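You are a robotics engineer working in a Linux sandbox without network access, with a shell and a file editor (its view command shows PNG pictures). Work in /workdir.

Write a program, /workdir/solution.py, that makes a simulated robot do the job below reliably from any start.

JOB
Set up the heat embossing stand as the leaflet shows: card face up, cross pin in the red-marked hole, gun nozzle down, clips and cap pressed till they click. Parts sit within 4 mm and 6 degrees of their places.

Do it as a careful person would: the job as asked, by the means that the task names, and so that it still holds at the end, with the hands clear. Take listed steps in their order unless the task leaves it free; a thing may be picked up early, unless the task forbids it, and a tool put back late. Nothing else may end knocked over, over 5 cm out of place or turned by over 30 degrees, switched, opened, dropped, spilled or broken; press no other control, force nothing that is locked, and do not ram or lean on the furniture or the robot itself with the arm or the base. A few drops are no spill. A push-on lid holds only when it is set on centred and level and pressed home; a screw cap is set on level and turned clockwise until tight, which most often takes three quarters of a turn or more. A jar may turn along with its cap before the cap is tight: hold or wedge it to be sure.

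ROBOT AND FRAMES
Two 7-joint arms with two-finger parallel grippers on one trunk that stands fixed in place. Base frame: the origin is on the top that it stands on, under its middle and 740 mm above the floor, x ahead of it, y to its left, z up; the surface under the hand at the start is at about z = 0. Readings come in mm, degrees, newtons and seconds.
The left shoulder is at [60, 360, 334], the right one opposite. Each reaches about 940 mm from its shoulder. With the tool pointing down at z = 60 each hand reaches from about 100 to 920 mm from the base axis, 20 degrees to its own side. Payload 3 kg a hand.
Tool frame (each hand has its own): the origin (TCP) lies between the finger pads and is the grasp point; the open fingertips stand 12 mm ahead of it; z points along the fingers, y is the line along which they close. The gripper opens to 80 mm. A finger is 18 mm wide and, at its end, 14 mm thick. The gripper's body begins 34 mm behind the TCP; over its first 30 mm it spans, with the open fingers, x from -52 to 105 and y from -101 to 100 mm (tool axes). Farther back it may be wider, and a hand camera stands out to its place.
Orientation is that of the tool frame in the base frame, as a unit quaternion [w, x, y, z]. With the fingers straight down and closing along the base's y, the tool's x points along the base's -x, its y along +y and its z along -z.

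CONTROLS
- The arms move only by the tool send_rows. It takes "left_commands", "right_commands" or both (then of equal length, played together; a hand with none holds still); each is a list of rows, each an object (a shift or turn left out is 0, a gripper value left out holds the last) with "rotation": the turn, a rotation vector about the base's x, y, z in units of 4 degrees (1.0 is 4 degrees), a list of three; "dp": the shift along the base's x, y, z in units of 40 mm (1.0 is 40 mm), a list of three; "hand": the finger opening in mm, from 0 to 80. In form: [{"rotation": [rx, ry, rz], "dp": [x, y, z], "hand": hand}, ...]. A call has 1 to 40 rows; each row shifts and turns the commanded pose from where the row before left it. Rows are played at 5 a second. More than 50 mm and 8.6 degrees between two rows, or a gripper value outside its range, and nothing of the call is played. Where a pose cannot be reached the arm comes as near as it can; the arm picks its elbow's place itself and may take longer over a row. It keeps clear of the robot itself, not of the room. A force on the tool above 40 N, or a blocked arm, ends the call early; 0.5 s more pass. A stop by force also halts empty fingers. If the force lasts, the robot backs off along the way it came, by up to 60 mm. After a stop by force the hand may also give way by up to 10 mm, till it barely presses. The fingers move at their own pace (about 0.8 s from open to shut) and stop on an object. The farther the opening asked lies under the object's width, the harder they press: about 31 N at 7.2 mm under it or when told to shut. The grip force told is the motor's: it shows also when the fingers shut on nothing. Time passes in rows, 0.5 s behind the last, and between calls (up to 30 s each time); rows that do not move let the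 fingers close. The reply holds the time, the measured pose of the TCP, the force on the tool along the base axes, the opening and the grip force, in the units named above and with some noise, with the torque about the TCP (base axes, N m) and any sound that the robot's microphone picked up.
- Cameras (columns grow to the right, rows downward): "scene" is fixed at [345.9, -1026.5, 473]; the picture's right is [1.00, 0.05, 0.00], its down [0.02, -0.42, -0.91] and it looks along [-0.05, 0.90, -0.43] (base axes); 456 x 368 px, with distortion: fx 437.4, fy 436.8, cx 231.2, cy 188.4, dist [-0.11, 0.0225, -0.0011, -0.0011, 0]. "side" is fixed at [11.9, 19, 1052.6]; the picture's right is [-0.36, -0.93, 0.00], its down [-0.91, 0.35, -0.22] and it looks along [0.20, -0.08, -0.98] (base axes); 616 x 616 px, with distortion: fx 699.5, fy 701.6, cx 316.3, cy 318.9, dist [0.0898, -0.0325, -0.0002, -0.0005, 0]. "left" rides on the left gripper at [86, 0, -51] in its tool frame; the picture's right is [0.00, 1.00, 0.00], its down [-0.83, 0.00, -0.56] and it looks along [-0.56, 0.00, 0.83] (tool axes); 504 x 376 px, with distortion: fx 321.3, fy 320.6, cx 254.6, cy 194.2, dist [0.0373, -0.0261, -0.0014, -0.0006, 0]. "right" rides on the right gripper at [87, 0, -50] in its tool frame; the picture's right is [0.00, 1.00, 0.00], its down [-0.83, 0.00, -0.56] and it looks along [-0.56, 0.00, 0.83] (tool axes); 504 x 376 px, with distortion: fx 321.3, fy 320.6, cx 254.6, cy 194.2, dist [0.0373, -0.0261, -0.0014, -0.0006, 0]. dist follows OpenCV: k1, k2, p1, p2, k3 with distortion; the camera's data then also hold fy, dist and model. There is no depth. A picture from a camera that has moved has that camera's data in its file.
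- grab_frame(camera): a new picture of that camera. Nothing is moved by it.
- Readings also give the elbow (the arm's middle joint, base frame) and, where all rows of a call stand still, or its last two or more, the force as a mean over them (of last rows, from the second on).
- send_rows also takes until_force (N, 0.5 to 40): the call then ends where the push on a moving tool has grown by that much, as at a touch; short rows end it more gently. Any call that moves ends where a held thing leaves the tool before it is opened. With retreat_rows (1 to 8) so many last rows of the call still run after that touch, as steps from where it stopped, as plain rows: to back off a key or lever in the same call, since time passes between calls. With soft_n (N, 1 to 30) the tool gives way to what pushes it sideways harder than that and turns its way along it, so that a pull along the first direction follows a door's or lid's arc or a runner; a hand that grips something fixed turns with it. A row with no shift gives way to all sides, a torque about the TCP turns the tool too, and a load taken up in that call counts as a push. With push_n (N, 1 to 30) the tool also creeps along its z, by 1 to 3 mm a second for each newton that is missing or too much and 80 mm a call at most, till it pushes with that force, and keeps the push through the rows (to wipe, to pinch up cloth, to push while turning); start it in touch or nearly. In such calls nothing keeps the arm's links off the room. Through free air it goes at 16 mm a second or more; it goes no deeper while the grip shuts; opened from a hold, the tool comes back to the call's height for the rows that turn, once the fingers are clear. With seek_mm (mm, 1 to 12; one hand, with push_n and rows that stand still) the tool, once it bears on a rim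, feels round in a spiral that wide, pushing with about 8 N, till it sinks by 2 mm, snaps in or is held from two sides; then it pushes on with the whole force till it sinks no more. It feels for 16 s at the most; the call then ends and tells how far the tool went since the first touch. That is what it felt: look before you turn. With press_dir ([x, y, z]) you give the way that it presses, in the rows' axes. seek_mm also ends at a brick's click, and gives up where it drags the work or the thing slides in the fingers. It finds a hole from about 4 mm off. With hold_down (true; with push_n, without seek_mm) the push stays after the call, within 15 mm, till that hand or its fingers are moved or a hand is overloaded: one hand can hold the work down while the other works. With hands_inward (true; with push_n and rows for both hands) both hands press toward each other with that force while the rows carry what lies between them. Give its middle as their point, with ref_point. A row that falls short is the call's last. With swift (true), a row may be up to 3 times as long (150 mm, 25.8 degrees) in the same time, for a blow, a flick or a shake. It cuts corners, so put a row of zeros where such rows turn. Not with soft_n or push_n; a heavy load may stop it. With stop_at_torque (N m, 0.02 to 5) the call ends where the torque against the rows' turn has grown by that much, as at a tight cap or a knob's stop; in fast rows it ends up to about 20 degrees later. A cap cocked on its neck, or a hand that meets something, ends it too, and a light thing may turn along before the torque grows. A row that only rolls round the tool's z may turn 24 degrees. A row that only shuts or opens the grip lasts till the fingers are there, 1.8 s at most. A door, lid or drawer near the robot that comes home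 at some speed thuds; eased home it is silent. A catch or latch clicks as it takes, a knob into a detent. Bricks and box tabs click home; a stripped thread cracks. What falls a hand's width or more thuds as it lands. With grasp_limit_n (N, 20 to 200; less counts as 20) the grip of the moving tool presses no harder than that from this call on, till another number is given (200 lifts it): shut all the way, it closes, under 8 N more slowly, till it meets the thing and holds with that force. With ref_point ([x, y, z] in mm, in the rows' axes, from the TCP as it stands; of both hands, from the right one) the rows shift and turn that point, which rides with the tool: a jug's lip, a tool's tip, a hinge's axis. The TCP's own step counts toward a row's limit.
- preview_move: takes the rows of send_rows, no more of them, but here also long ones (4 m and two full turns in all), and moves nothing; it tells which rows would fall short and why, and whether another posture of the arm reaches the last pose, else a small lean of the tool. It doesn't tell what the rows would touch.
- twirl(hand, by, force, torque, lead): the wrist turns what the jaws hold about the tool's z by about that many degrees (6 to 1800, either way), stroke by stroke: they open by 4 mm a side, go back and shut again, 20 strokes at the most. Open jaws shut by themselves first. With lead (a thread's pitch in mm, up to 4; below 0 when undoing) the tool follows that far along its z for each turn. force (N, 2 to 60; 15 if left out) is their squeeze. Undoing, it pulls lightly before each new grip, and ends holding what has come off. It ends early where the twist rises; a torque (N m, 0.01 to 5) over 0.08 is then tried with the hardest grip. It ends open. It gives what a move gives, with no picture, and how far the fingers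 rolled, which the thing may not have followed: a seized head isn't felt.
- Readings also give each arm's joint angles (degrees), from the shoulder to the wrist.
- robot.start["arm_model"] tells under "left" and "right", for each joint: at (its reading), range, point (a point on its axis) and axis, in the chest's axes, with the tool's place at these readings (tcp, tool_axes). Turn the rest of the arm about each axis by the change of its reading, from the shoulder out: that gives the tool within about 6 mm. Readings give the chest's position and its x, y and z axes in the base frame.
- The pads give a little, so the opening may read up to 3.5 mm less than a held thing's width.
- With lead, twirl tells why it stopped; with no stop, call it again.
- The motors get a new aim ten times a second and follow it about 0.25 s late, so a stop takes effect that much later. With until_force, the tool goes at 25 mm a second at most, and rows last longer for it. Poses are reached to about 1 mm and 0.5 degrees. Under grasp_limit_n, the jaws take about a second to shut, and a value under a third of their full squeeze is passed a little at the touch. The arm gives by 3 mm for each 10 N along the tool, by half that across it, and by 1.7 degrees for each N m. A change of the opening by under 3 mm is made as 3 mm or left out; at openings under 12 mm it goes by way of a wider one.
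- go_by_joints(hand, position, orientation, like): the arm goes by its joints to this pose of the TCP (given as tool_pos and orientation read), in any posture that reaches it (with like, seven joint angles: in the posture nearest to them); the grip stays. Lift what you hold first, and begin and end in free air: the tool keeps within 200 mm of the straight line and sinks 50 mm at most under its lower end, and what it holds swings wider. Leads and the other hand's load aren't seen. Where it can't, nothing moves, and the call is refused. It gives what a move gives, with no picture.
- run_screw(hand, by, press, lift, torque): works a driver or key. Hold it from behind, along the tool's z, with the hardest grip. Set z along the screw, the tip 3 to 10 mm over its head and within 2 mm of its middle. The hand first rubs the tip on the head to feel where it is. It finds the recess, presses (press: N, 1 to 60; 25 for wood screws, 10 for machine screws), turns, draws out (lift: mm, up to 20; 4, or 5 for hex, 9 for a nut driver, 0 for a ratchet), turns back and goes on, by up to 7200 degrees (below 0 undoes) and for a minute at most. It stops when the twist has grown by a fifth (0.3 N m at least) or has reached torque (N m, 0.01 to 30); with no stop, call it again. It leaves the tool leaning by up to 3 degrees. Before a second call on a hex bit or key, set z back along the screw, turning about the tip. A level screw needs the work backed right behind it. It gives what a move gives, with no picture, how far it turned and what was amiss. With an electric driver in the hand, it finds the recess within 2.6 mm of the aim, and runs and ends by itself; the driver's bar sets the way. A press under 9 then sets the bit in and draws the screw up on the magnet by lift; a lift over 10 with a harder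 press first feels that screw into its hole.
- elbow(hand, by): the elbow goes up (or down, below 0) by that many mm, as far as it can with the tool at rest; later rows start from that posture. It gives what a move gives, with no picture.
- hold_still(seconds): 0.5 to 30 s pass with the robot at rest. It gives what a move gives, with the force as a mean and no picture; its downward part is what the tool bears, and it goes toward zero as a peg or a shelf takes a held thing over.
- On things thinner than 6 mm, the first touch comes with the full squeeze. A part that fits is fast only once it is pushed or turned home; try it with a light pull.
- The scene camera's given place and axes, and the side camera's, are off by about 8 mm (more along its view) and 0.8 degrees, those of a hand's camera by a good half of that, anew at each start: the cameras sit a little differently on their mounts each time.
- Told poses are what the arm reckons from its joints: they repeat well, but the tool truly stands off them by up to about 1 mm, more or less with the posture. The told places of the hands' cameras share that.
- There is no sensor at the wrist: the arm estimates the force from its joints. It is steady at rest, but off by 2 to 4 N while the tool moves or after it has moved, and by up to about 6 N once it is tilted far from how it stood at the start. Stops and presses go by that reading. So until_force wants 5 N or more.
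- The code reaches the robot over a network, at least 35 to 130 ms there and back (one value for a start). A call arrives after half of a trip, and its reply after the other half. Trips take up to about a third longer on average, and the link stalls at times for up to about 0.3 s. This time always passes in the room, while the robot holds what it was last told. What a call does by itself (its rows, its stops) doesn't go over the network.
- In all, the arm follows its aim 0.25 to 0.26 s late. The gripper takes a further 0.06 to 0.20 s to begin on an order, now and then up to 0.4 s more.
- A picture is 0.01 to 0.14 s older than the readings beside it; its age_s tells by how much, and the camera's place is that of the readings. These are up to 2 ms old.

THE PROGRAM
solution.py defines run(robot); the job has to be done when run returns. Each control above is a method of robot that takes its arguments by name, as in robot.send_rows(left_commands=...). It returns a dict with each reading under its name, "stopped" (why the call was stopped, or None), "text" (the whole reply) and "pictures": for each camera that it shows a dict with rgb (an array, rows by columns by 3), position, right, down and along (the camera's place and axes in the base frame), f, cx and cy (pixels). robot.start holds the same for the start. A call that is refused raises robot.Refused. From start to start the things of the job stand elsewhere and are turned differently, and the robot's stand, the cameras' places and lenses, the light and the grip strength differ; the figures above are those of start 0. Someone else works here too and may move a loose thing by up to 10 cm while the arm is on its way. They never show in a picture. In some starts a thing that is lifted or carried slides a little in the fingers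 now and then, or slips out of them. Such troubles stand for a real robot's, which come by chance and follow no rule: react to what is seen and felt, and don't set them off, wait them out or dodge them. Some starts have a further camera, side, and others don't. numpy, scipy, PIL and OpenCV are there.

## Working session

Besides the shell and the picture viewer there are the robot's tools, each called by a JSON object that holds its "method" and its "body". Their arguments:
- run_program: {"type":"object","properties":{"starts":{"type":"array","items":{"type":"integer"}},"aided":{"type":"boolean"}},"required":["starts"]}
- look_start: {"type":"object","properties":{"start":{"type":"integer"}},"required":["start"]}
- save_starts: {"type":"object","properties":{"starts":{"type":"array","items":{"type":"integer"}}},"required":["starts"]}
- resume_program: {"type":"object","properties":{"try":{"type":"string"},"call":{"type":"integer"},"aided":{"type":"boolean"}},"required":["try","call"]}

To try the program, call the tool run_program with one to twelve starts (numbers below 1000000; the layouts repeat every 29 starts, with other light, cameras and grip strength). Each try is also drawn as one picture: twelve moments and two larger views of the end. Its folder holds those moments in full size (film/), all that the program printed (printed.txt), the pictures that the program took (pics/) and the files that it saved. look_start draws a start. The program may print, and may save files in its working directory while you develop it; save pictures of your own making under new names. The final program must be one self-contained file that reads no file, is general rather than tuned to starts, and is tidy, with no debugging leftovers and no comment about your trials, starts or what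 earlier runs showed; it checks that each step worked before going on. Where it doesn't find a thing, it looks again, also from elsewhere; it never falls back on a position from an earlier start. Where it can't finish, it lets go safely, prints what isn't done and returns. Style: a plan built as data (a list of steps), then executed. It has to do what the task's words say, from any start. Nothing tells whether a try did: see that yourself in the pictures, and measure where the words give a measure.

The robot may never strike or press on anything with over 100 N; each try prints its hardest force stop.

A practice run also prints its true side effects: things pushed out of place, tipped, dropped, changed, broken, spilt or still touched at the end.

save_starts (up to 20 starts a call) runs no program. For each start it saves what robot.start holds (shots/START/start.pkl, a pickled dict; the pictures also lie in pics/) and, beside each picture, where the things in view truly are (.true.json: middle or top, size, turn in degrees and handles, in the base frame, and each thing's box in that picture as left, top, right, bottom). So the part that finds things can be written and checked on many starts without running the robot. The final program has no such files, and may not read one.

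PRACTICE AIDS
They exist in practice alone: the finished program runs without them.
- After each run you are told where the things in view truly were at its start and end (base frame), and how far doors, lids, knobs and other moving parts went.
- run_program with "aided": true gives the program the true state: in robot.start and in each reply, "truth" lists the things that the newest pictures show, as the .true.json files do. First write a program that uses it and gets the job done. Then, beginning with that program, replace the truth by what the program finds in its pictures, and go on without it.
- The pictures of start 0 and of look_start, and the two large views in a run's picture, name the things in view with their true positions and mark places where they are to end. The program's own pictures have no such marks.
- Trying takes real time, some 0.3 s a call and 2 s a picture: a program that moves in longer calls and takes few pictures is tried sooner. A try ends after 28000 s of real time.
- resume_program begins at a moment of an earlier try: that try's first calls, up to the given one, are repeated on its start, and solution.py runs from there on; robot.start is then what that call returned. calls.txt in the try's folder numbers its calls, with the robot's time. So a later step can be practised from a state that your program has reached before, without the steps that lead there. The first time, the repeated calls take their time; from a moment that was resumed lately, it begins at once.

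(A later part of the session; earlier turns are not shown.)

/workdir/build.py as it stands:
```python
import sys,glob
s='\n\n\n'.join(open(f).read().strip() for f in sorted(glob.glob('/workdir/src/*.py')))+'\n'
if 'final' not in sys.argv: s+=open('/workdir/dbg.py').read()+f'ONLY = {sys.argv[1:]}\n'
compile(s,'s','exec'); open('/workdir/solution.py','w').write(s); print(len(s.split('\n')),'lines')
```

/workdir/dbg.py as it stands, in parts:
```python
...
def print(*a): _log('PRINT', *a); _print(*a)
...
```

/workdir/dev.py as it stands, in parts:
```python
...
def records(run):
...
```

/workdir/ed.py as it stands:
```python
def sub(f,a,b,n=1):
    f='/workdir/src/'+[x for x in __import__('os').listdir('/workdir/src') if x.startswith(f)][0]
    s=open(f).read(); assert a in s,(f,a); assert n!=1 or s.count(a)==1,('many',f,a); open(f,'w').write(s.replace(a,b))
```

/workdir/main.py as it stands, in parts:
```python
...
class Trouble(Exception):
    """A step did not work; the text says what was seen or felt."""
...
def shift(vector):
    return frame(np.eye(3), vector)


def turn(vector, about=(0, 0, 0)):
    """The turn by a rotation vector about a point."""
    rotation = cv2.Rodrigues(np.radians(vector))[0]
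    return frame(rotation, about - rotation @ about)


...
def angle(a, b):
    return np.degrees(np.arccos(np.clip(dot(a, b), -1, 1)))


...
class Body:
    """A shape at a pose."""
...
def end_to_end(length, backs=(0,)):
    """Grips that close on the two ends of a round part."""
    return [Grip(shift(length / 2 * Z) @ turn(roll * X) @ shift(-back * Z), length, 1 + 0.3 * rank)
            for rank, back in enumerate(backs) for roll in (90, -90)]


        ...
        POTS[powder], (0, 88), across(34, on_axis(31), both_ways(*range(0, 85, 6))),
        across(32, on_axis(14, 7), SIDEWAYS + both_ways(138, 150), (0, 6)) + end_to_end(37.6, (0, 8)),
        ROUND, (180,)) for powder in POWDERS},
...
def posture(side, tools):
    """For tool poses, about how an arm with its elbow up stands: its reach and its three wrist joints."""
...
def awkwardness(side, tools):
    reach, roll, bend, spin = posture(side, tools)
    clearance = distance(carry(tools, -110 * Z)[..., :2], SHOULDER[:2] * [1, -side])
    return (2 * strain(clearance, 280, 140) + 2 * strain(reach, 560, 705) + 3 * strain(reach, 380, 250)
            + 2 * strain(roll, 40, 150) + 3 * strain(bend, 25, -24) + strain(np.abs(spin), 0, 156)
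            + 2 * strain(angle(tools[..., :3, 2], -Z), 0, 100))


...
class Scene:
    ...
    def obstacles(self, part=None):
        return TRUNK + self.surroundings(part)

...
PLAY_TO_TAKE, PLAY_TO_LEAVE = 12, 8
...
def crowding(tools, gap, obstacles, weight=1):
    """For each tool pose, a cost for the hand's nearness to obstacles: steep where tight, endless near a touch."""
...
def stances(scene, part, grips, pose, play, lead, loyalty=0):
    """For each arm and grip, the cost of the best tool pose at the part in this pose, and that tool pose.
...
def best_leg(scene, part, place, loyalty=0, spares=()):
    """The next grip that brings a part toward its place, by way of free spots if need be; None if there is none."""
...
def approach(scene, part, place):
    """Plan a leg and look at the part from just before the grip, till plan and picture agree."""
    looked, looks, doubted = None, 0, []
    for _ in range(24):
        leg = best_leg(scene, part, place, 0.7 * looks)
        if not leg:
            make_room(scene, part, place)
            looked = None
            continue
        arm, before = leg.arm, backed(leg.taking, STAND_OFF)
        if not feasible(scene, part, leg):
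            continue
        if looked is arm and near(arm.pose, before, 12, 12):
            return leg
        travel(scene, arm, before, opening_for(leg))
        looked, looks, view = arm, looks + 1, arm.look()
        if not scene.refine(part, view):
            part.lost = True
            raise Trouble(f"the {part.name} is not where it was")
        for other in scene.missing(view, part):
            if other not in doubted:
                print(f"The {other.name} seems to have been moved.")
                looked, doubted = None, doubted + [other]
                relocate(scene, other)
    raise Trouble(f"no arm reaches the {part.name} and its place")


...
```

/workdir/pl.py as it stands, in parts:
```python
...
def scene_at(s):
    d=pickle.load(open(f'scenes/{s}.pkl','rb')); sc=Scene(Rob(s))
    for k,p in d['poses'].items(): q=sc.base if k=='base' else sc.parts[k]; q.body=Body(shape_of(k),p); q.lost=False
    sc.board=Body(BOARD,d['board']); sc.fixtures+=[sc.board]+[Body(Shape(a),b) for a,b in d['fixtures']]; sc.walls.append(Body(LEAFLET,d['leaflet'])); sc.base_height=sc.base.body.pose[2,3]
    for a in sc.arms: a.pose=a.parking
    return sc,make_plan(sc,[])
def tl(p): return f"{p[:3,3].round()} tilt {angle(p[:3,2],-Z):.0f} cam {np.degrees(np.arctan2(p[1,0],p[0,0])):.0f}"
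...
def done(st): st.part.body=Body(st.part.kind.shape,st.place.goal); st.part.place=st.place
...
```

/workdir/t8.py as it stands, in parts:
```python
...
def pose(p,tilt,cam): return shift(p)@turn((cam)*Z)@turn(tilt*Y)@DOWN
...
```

```bash
cd /workdir && export OMP_NUM_THREADS=1 OPENBLAS_NUM_THREADS=1; grep -n "^ROUND" src/*.py; cat > t2.py <<'E'
from pl import *
rec,view=records('061_start200'); sc,plan=scene_at(200%29); r=rec[-1]
for k,b in r['bodies'].items(): (sc.base if k=='base' else sc.parts[k]).body=b
for s in plan[:4]: done(s)
st=[s for s in plan if s.part.name=='gold pot'][0]; p=st.part
p.body=Body(p.kind.shape,shift([733,251,17])@turn(90*Z)@turn(88*Y)@shift(-p.kind.shape.middle))
g=p.kind.spares
for gr in g[-4:]:
  tools=p.body.pose@np.array([turn(s*Z) for s in p.kind.spins])@gr.pose
  ok=(angle(tools[:,:3,2],-Z)<80)&(tools[:,0,2]>0)
  print(np.c_[angle(tools[:,:3,2],-Z),tools[:,0,0],awkwardness(1,tools),crowding(tools,50,sc.obstacles(p)),crowding(tools,50,[p.body]),crowding(tools,50,sc.walls),crowding(tools,50,[TABLE]),np.array(posture(1,tools)).T][ok])
E
python3 t2.py
```

```text
src/b_shapes.py:51:ROUND = range(0, 360, 10)
[[ 70.01  -0.34    inf    inf   0.2     inf    inf 531.12 130.75  40.89 176.42]
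 [ 60.02  -0.5    2.37    inf   0.2     inf    inf 530.71  94.05   7.6  138.86]
 [ 50.03  -0.64    inf    inf   0.2     inf    inf 524.    41.38 -25.88  88.75]
 [ 40.04  -0.77   3.02    inf   0.2     inf    inf 523.38  22.03 -19.61  71.41]
 [ 30.06  -0.87   1.62    inf   0.2     inf   4.05 531.56  13.35  -6.91  64.15]
 [ 20.1   -0.94   0.61    inf   0.2     inf   0.   548.55   8.24   7.59  60.12]
 [ 10.2   -0.98   0.18    inf   0.2     inf   0.   573.26   4.8   22.89  57.57]
 [  2.    -1.     0.31    inf   0.2     inf   0.   604.13   2.29  38.7   55.83]]
[[  70.01    0.34    2.34     inf    0.2      inf     inf  531.12  130.75   40.89   -3.58]
 [  60.02    0.5     1.65     inf    0.2      inf     inf  530.71   94.05    7.6   -41.14]
 [  50.03    0.64     inf     inf    0.2      inf    1.5   524.     41.38  -25.88  -91.25]
 [  40.04    0.77    3.29     inf    0.2      inf    3.77  523.38   22.03  -19.61 -108.59]
 [  30.06    0.87    2.       inf    0.2      inf    2.79  531.56   13.35   -6.91 -115.85]
 [  20.1     0.94    1.05     inf    0.2      inf    0.    548.55    8.24    7.59 -119.88]
 [  10.2     0.98    0.66     inf    0.2      inf    0.    573.26    4.8    22.89 -122.43]
 [   2.      1.      0.82     inf    0.2      inf    0.    604.13    2.29   38.7  -124.17]]
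[[ 70.01  -0.34    inf    inf   0.2    0.      inf 523.44 132.33  42.27 178.17]
 [ 60.02  -0.5    2.55    inf   0.2    0.      inf 523.7   86.73   0.4  131.48]
 [ 50.03  -0.64    inf    inf   0.2    0.      inf 516.4   42.74 -25.63  90.12]
 [ 40.04  -0.77   3.03    inf   0.2    0.77    inf 516.39  22.33 -19.75  71.77]
 [ 30.06  -0.87   1.62    inf   0.2     inf   0.1  525.65  13.43  -6.89  64.29]
 [ 20.1   -0.94   0.6     inf   0.2     inf   0.   544.04   8.25   7.82  60.18]
 [ 10.2   -0.98   0.17    inf   0.2     inf   0.   570.33   4.79  23.31  57.59]
 [  2.    -1.     0.3     inf   0.2     inf   0.   602.84   2.28  39.28  55.84]]
[[  70.01    0.34    2.39     inf    0.2     0.       inf  523.44  132.33   42.27   -1.83]
 [  60.02    0.5     1.93     inf    0.2     0.69     inf  523.7    86.73    0.4   -48.52]
 [  50.03    0.64     inf     inf    0.2      inf    0.13  516.4    42.74  -25.63  -89.88]
 [  40.04    0.77    3.3      inf    0.2      inf    0.    516.39   22.33  -19.75 -108.23]
 [  30.06    0.87    2.       inf    0.2      inf    0.    525.65   13.43   -6.89 -115.71]
 [  20.1     0.94    1.04     inf    0.2      inf    0.    544.04    8.25    7.82 -119.82]
 [  10.2     0.98    0.65     inf    0.2      inf    0.    570.33    4.79   23.31 -122.41]
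 [   2.      1.      0.81     inf    0.2      inf    0.    602.84    2.28   39.28 -124.16]]
```

```bash
cd /workdir && export OMP_NUM_THREADS=1 OPENBLAS_NUM_THREADS=1; python3 - <<'E'
from ed import sub
sub('b','end_to_end(37.6, (0, 8))','end_to_end(37.6, (0, 8, 14))')
sub('h','''            part.lost = True
            raise Trouble(f"the {part.name} is not where it was")''','''            part.lost = True
            arm.shunned.append(leg.taking)
            raise Trouble(f"the {part.name} is not where it was")''')
E
cat > t2.py <<'E'
from pl import *
rec,view=records('061_start200'); sc,plan=scene_at(200%29); r=rec[-1]
for k,b in r['bodies'].items(): (sc.base if k=='base' else sc.parts[k]).body=b
for s in plan[:4]: done(s)
st=[s for s in plan if s.part.name=='gold pot'][0]; p=st.part
for yaw in (90,75,-105,45,60):
  for y in (251,420,-480):
    p.body=Body(p.kind.shape,shift([733 if 80<abs(yaw)<100 else 728,y,17])@turn(yaw*Z)@turn(88*Y)@shift(-p.kind.shape.middle))
    l=best_leg(sc,p,st.place); print(yaw,y,l and tl(l.taking))
E
python3 t2.py
```

```text
90 251 None
90 420 None
90 -480 None
75 251 None
75 420 None
75 -480 None
-105 251 None
-105 420 None
-105 -480 None
45 251 None
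45 420 None
45 -480 None
60 251 None
60 420 None
60 -480 None
```

```bash
cd /workdir && export OMP_NUM_THREADS=1 OPENBLAS_NUM_THREADS=1; cat > t2.py <<'E'
from pl import *
rec,view=records('061_start200'); sc,plan=scene_at(200%29); r=rec[-1]
for k,b in r['bodies'].items(): (sc.base if k=='base' else sc.parts[k]).body=b
for s in plan[:4]: done(s)
st=[s for s in plan if s.part.name=='gold pot'][0]; p=st.part
p.body=Body(p.kind.shape,shift([733,420,17])@turn(90*Z)@turn(88*Y)@shift(-p.kind.shape.middle))
g=p.kind.spares
for gr in g[-2:]:
  tools=p.body.pose@np.array([turn(s*Z) for s in p.kind.spins])@gr.pose
  ok=(angle(tools[:,:3,2],-Z)<80)&(tools[:,0,2]>0)
  print(np.c_[angle(tools[:,:3,2],-Z),tools[:,0,0],awkwardness(1,tools),crowding(tools,50,sc.obstacles(p)),crowding(tools,50,[p.body]),crowding(tools,50,sc.walls),crowding(tools,50,[TABLE]),np.array(posture(1,tools)).T][ok])
c,t=stances(sc,p,g,p.body.pose,PLAY_TO_TAKE,20*Z); print(c[0].round(1))
E
python3 t2.py
```

```text
[[  70.01   -0.34    3.3      inf    0.09    0.       inf  516.72  146.27   44.99 -104.78]
 [  60.02   -0.5     2.34     inf    0.09    0.       inf  520.78   95.58    9.73  140.77]
 [  50.03   -0.64     inf     inf    0.09    0.       inf  505.88   27.97  -36.23   12.73]
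 [  40.04   -0.77     inf     inf    0.09    0.2      inf  504.55    5.81  -25.55   34.36]
 [  30.06   -0.87    1.8      inf    0.09     inf    0.    513.71    1.84  -10.35   37.9 ]
 [  20.1    -0.94    0.62     inf    0.09     inf    0.    532.76    0.22    5.52   39.73]
 [  10.2    -0.98    0.1      inf    0.09     inf    0.    560.19    1.49   21.69   40.85]
 [   2.     -1.      0.18     inf    0.09     inf    0.    594.09    2.32   38.07   41.61]]
[[  70.01    0.34    3.08     inf    0.09    0.       inf  516.72  146.27   44.99   75.22]
 [  60.02    0.5     1.59     inf    0.09    0.07     inf  520.78   95.58    9.73  -39.23]
 [  50.03    0.64     inf     inf    0.09     inf    0.    505.88   27.97  -36.23 -167.27]
 [  40.04    0.77     inf     inf    0.09     inf    0.    504.55    5.81  -25.55 -145.64]
 [  30.06    0.87    2.57     inf    0.09     inf    0.    513.71    1.84  -10.35 -142.1 ]
 [  20.1     0.94    1.36     inf    0.09     inf    0.    532.76    0.22    5.52 -140.27]
 [  10.2     0.98    0.83     inf    0.09     inf    0.    560.19    1.49   21.69 -139.15]
 [   2.      1.      0.9      inf    0.09     inf    0.    594.09    2.32   38.07 -138.39]]
[inf inf inf inf inf inf inf inf inf inf inf inf inf inf inf inf inf inf inf inf inf inf inf inf inf inf inf inf inf inf inf inf inf inf inf inf inf inf inf inf inf inf inf inf inf inf inf inf inf
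 inf inf inf inf inf inf inf inf inf inf inf inf inf inf inf inf inf inf inf inf inf inf inf inf inf inf inf inf inf]
```

```bash
cd /workdir && python3 - <<'E'
from ed import sub
sub('b','end_to_end(37.6, (0, 8, 14))','end_to_end(37.6, (0, 8))')
E
cp -r src src_062; python3 build.py tile card clip pot; grep -n "^ONLY\|^PLANT" solution.py
```

```text
2337 lines
2319:PLANT = {"pot": 3, "clip": 2}
2336:ONLY = ['tile', 'card', 'clip', 'pot']
```

{"method": "run_program", "body": {"starts": [201,203,204,205], "aided": true}}

```text
start 201: the program ran to its end; ended at 650 s after 469 calls; force stops 0; side effects: none; picture: runs/062_start201/film.png
truly, at the start (base frame, mm): gold powder pot middle [246.0, 12.0, 28.0], turned -157.0 degrees; copper powder pot middle [147.0, -153.0, 19.0], turned -54.0 degrees; silver powder pot middle [224.0, -153.0, 28.0], turned -4.0 degrees; white tile middle [321.0, 318.0, 13.0], turned 180.0 degrees; powdered card middle [330.0, 255.0, 20.0], turned -90.0 degrees; square column middle [440.0, 135.0, 88.0], turned -90.0 degrees; cross pin middle [355.0, -238.0, 18.0], turned 152.0 degrees; holder arm middle [322.0, 145.0, 25.0], turned -90.0 degrees; cordless heat gun middle [446.0, -310.0, 32.0], turned -180.0 degrees; red clip middle [176.0, 257.0, 18.0], turned 123.0 degrees; red clip middle [261.0, 234.0, 18.0], turned 34.0 degrees; column cap middle [113.0, 121.0, 8.0], turned 170.0 degrees; heat stand leaflet middle [615.0, -62.0, 133.0], turned -90.0 degrees; stand base middle [380.0, -50.0, 31.0], turned -90.0 degrees; napkin middle [381.0, 511.0, 27.0], its own corners [[279.0, 617.0, 45.0], [317.0, 480.0, 0.0], [472.0, 415.0, 8.0], [531.0, 496.0, 15.0]], 23% lying open; purple project board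 middle [335.0, -50.0, 16.0], turned -90.0 degrees
truly, at the end (base frame, mm): gold powder pot middle [330.0, -136.0, 42.0], turned 132.0 degrees; copper powder pot middle [381.0, -136.0, 42.0], turned -162.0 degrees; silver powder pot middle [430.0, -136.0, 42.0], turned 37.0 degrees; white tile middle [352.0, -15.0, 27.0], turned 90.0 degrees; powdered card middle [352.0, -15.0, 33.0], turned -90.0 degrees; square column middle [440.0, 135.0, 88.0], turned -90.0 degrees; cross pin middle [355.0, -238.0, 18.0], turned 166.0 degrees; holder arm middle [322.0, 145.0, 25.0], turned -90.0 degrees; cordless heat gun middle [446.0, -310.0, 32.0], turned -180.0 degrees; red clip middle [352.0, -68.0, 44.0], turned -140.0 degrees; red clip middle [352.0, 38.0, 44.0], turned 33.0 degrees; column cap middle [113.0, 121.0, 8.0], turned 170.0 degrees
Trying again, as the first clip has left the fingers.
Trying again, as the first clip has left the fingers.
Trying again, as the gold pot has left the fingers.
Trying again, as the copper pot has left the fingers.
The stand is set up.

start 203: the program ran to its end; ended at 822 s after 511 calls; force stops 0; side effects: none; picture: runs/062_start203/film.png
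truly, at the start (base frame, mm): gold powder pot middle [228.0, -95.0, 28.0], turned -109.0 degrees; copper powder pot middle [193.0, -287.0, 28.0], turned -112.0 degrees; silver powder pot middle [134.0, -129.0, 17.0], turned -92.0 degrees; white tile middle [473.0, 73.0, 13.0], turned 103.0 degrees; powdered card middle [330.0, 105.0, 20.0], turned -90.0 degrees; square column middle [440.0, -15.0, 88.0], turned -90.0 degrees; cross pin middle [356.0, -388.0, 18.0], turned 152.0 degrees; holder arm middle [322.0, -5.0, 25.0], turned -90.0 degrees; cordless heat gun middle [446.0, -460.0, 32.0], turned -180.0 degrees; red clip middle [203.0, 128.0, 18.0], turned 111.0 degrees; red clip middle [183.0, 196.0, 16.0], turned 162.0 degrees; column cap middle [203.0, -10.0, 17.0], turned 178.0 degrees; heat stand leaflet middle [623.0, -226.0, 133.0], turned -89.0 degrees; stand base middle [380.0, -200.0, 31.0], turned -90.0 degrees; purple project board middle [335.0, -200.0, 16.0], turned -90.0 degrees; napkin middle [381.0, 361.0, 27.0], its own corners [[279.0, 467.0, 45.0], [317.0, 330.0, 0.0], [472.0, 266.0, 8.0], [531.0, 347.0, 15.0]], 23% lying open
truly, at the end (base frame, mm): gold powder pot middle [330.0, -285.0, 42.0], turned -6.0 degrees; copper powder pot middle [380.0, -286.0, 42.0], turned -12.0 degrees; silver powder pot middle [430.0, -286.0, 42.0], turned -130.0 degrees; white tile middle [353.0, -166.0, 27.0], turned 90.0 degrees; powdered card middle [352.0, -166.0, 33.0], turned -90.0 degrees; square column middle [440.0, -15.0, 88.0], turned -90.0 degrees; cross pin middle [355.0, -388.0, 18.0], turned 164.0 degrees; holder arm middle [322.0, -5.0, 25.0], turned -90.0 degrees; cordless heat gun middle [446.0, -460.0, 32.0], turned -180.0 degrees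; red clip middle [352.0, -218.0, 44.0], turned 135.0 degrees; red clip middle [352.0, -112.0, 44.0], turned -132.0 degrees; column cap middle [203.0, -10.0, 17.0], turned 178.0 degrees; heat stand leaflet middle [623.0, -226.0, 133.0], turned -89.0 degrees
Trying again, as the first clip has left the fingers.
Trying again, as the first clip has left the fingers.
Trying again, as the gold pot has left the fingers.
Trying again, as the gold pot has left the fingers.
The stand is set up.

start 204: the program ran to its end; ended at 863 s after 595 calls; force stops 0; side effects: none; picture: runs/062_start204/film.png
truly, at the start (base frame, mm): gold powder pot middle [225.0, -139.0, 28.0], turned -62.0 degrees; copper powder pot middle [235.0, -192.0, 28.0], turned -88.0 degrees; silver powder pot middle [164.0, -110.0, 19.0], turned 80.0 degrees; white tile middle [549.0, 155.0, 13.0], turned 175.0 degrees; powdered card middle [380.0, 205.0, 20.0], turned -90.0 degrees; square column middle [490.0, 85.0, 88.0], turned -90.0 degrees; cross pin middle [406.0, -288.0, 18.0], turned 152.0 degrees; holder arm middle [372.0, 95.0, 25.0], turned -90.0 degrees; cordless heat gun middle [496.0, -360.0, 32.0], turned -180.0 degrees; red clip middle [184.0, 184.0, 9.0], turned 178.0 degrees; red clip middle [306.0, 264.0, 18.0], turned 46.0 degrees; column cap middle [251.0, 53.0, 17.0], turned 21.0 degrees; heat stand leaflet middle [676.0, -145.0, 133.0], turned -89.0 degrees; stand base middle [430.0, -100.0, 31.0], turned -90.0 degrees; napkin middle [431.0, 461.0, 27.0], its own corners [[329.0, 567.0, 45.0], [367.0, 430.0, 0.0], [522.0, 366.0, 8.0], [581.0, 447.0, 15.0]], 23% lying open; purple project board middle [385.0, -100.0, 16.0], turned -90.0 degrees
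truly, at the end (base frame, mm): gold powder pot middle [380.0, -186.0, 42.0], turned 68.0 degrees; copper powder pot middle [430.0, -186.0, 42.0], turned -95.0 degrees; silver powder pot middle [480.0, -187.0, 42.0], turned -160.0 degrees; white tile middle [402.0, -65.0, 27.0], turned 90.0 degrees; powdered card middle [402.0, -65.0, 33.0], turned -90.0 degrees; square column middle [490.0, 85.0, 88.0], turned -90.0 degrees; cross pin middle [405.0, -288.0, 18.0], turned 172.0 degrees; holder arm middle [372.0, 95.0, 25.0], turned -90.0 degrees; cordless heat gun middle [496.0, -360.0, 32.0], turned -180.0 degrees; red clip middle [402.0, -12.0, 44.0], turned 167.0 degrees; red clip middle [402.0, -118.0, 44.0], turned -154.0 degrees; column cap middle [251.0, 54.0, 17.0], turned 21.0 degrees
Trying again, as the first clip has left the fingers.
Trying again, as the first clip has left the fingers.
Trying again, as the gold pot has left the fingers.
Trying again, as the gold pot has left the fingers.
Trying again, as the gold pot has left the fingers.
Drawing the gold pot out to where it can be gripped.
Trying again, as the gold pot has left the fingers.
Trying again, as the copper pot is not where it was.
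Trying again, as the copper pot has left the fingers.
The stand is set up.

start 205: the program ran to its end; ended at 667 s after 456 calls; force stops 0; side effects: none; picture: runs/062_start205/film.png
truly, at the start (base frame, mm): gold powder pot middle [302.0, -46.0, 28.0], turned -70.0 degrees; copper powder pot middle [181.0, -44.0, 19.0], turned -38.0 degrees; silver powder pot middle [235.0, -126.0, 28.0], turned 143.0 degrees; white tile middle [513.0, 240.0, 13.0], turned 54.0 degrees; powdered card middle [380.0, 205.0, 20.0], turned -90.0 degrees; square column middle [490.0, 85.0, 88.0], turned -90.0 degrees; cross pin middle [405.0, -288.0, 18.0], turned 152.0 degrees; holder arm middle [372.0, 95.0, 25.0], turned -90.0 degrees; cordless heat gun middle [496.0, -360.0, 32.0], turned -180.0 degrees; red clip middle [208.0, 236.0, 14.0], turned 13.0 degrees; red clip middle [293.0, 189.0, 18.0], turned -14.0 degrees; column cap middle [211.0, 15.0, 13.0], turned 1.0 degrees; heat stand leaflet middle [685.0, -142.0, 133.0], turned -90.0 degrees; stand base middle [430.0, -100.0, 31.0], turned -90.0 degrees; napkin middle [431.0, 461.0, 27.0], its own corners [[329.0, 567.0, 45.0], [367.0, 430.0, 0.0], [522.0, 365.0, 8.0], [581.0, 446.0, 15.0]], 23% lying open; purple project board middle [385.0, -100.0, 16.0], turned -90.0 degrees
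truly, at the end (base frame, mm): gold powder pot middle [381.0, -186.0, 42.0], turned 11.0 degrees; copper powder pot middle [431.0, -187.0, 42.0], turned -89.0 degrees; silver powder pot middle [480.0, -187.0, 42.0], turned 133.0 degrees; white tile middle [403.0, -65.0, 27.0], turned 90.0 degrees; powdered card middle [403.0, -65.0, 33.0], turned -90.0 degrees; square column middle [490.0, 85.0, 88.0], turned -90.0 degrees; cross pin middle [405.0, -288.0, 18.0], turned 158.0 degrees; holder arm middle [372.0, 95.0, 25.0], turned -90.0 degrees; cordless heat gun middle [496.0, -360.0, 32.0], turned -180.0 degrees; red clip middle [402.0, -12.0, 44.0], turned -19.0 degrees; red clip middle [402.0, -118.0, 44.0], turned 120.0 degrees; column cap middle [211.0, 15.0, 13.0], turned 1.0 degrees
Trying again, as the first clip has left the fingers.
Trying again, as the first clip has left the fingers.
Trying again, as the gold pot has left the fingers.
Trying again, as the gold pot has left the fingers.
Trying again, as the gold pot has left the fingers.
The stand is set up.
```

```bash
cd /workdir && sed -i 's/^PLANT = .*/PLANT = {}/' dbg.py && python3 build.py; grep -n "^ONLY\|^PLANT\|^DROPS" solution.py
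```

```text
2337 lines
2207:DROPS = 0
2319:PLANT = {}
2336:ONLY = []
```

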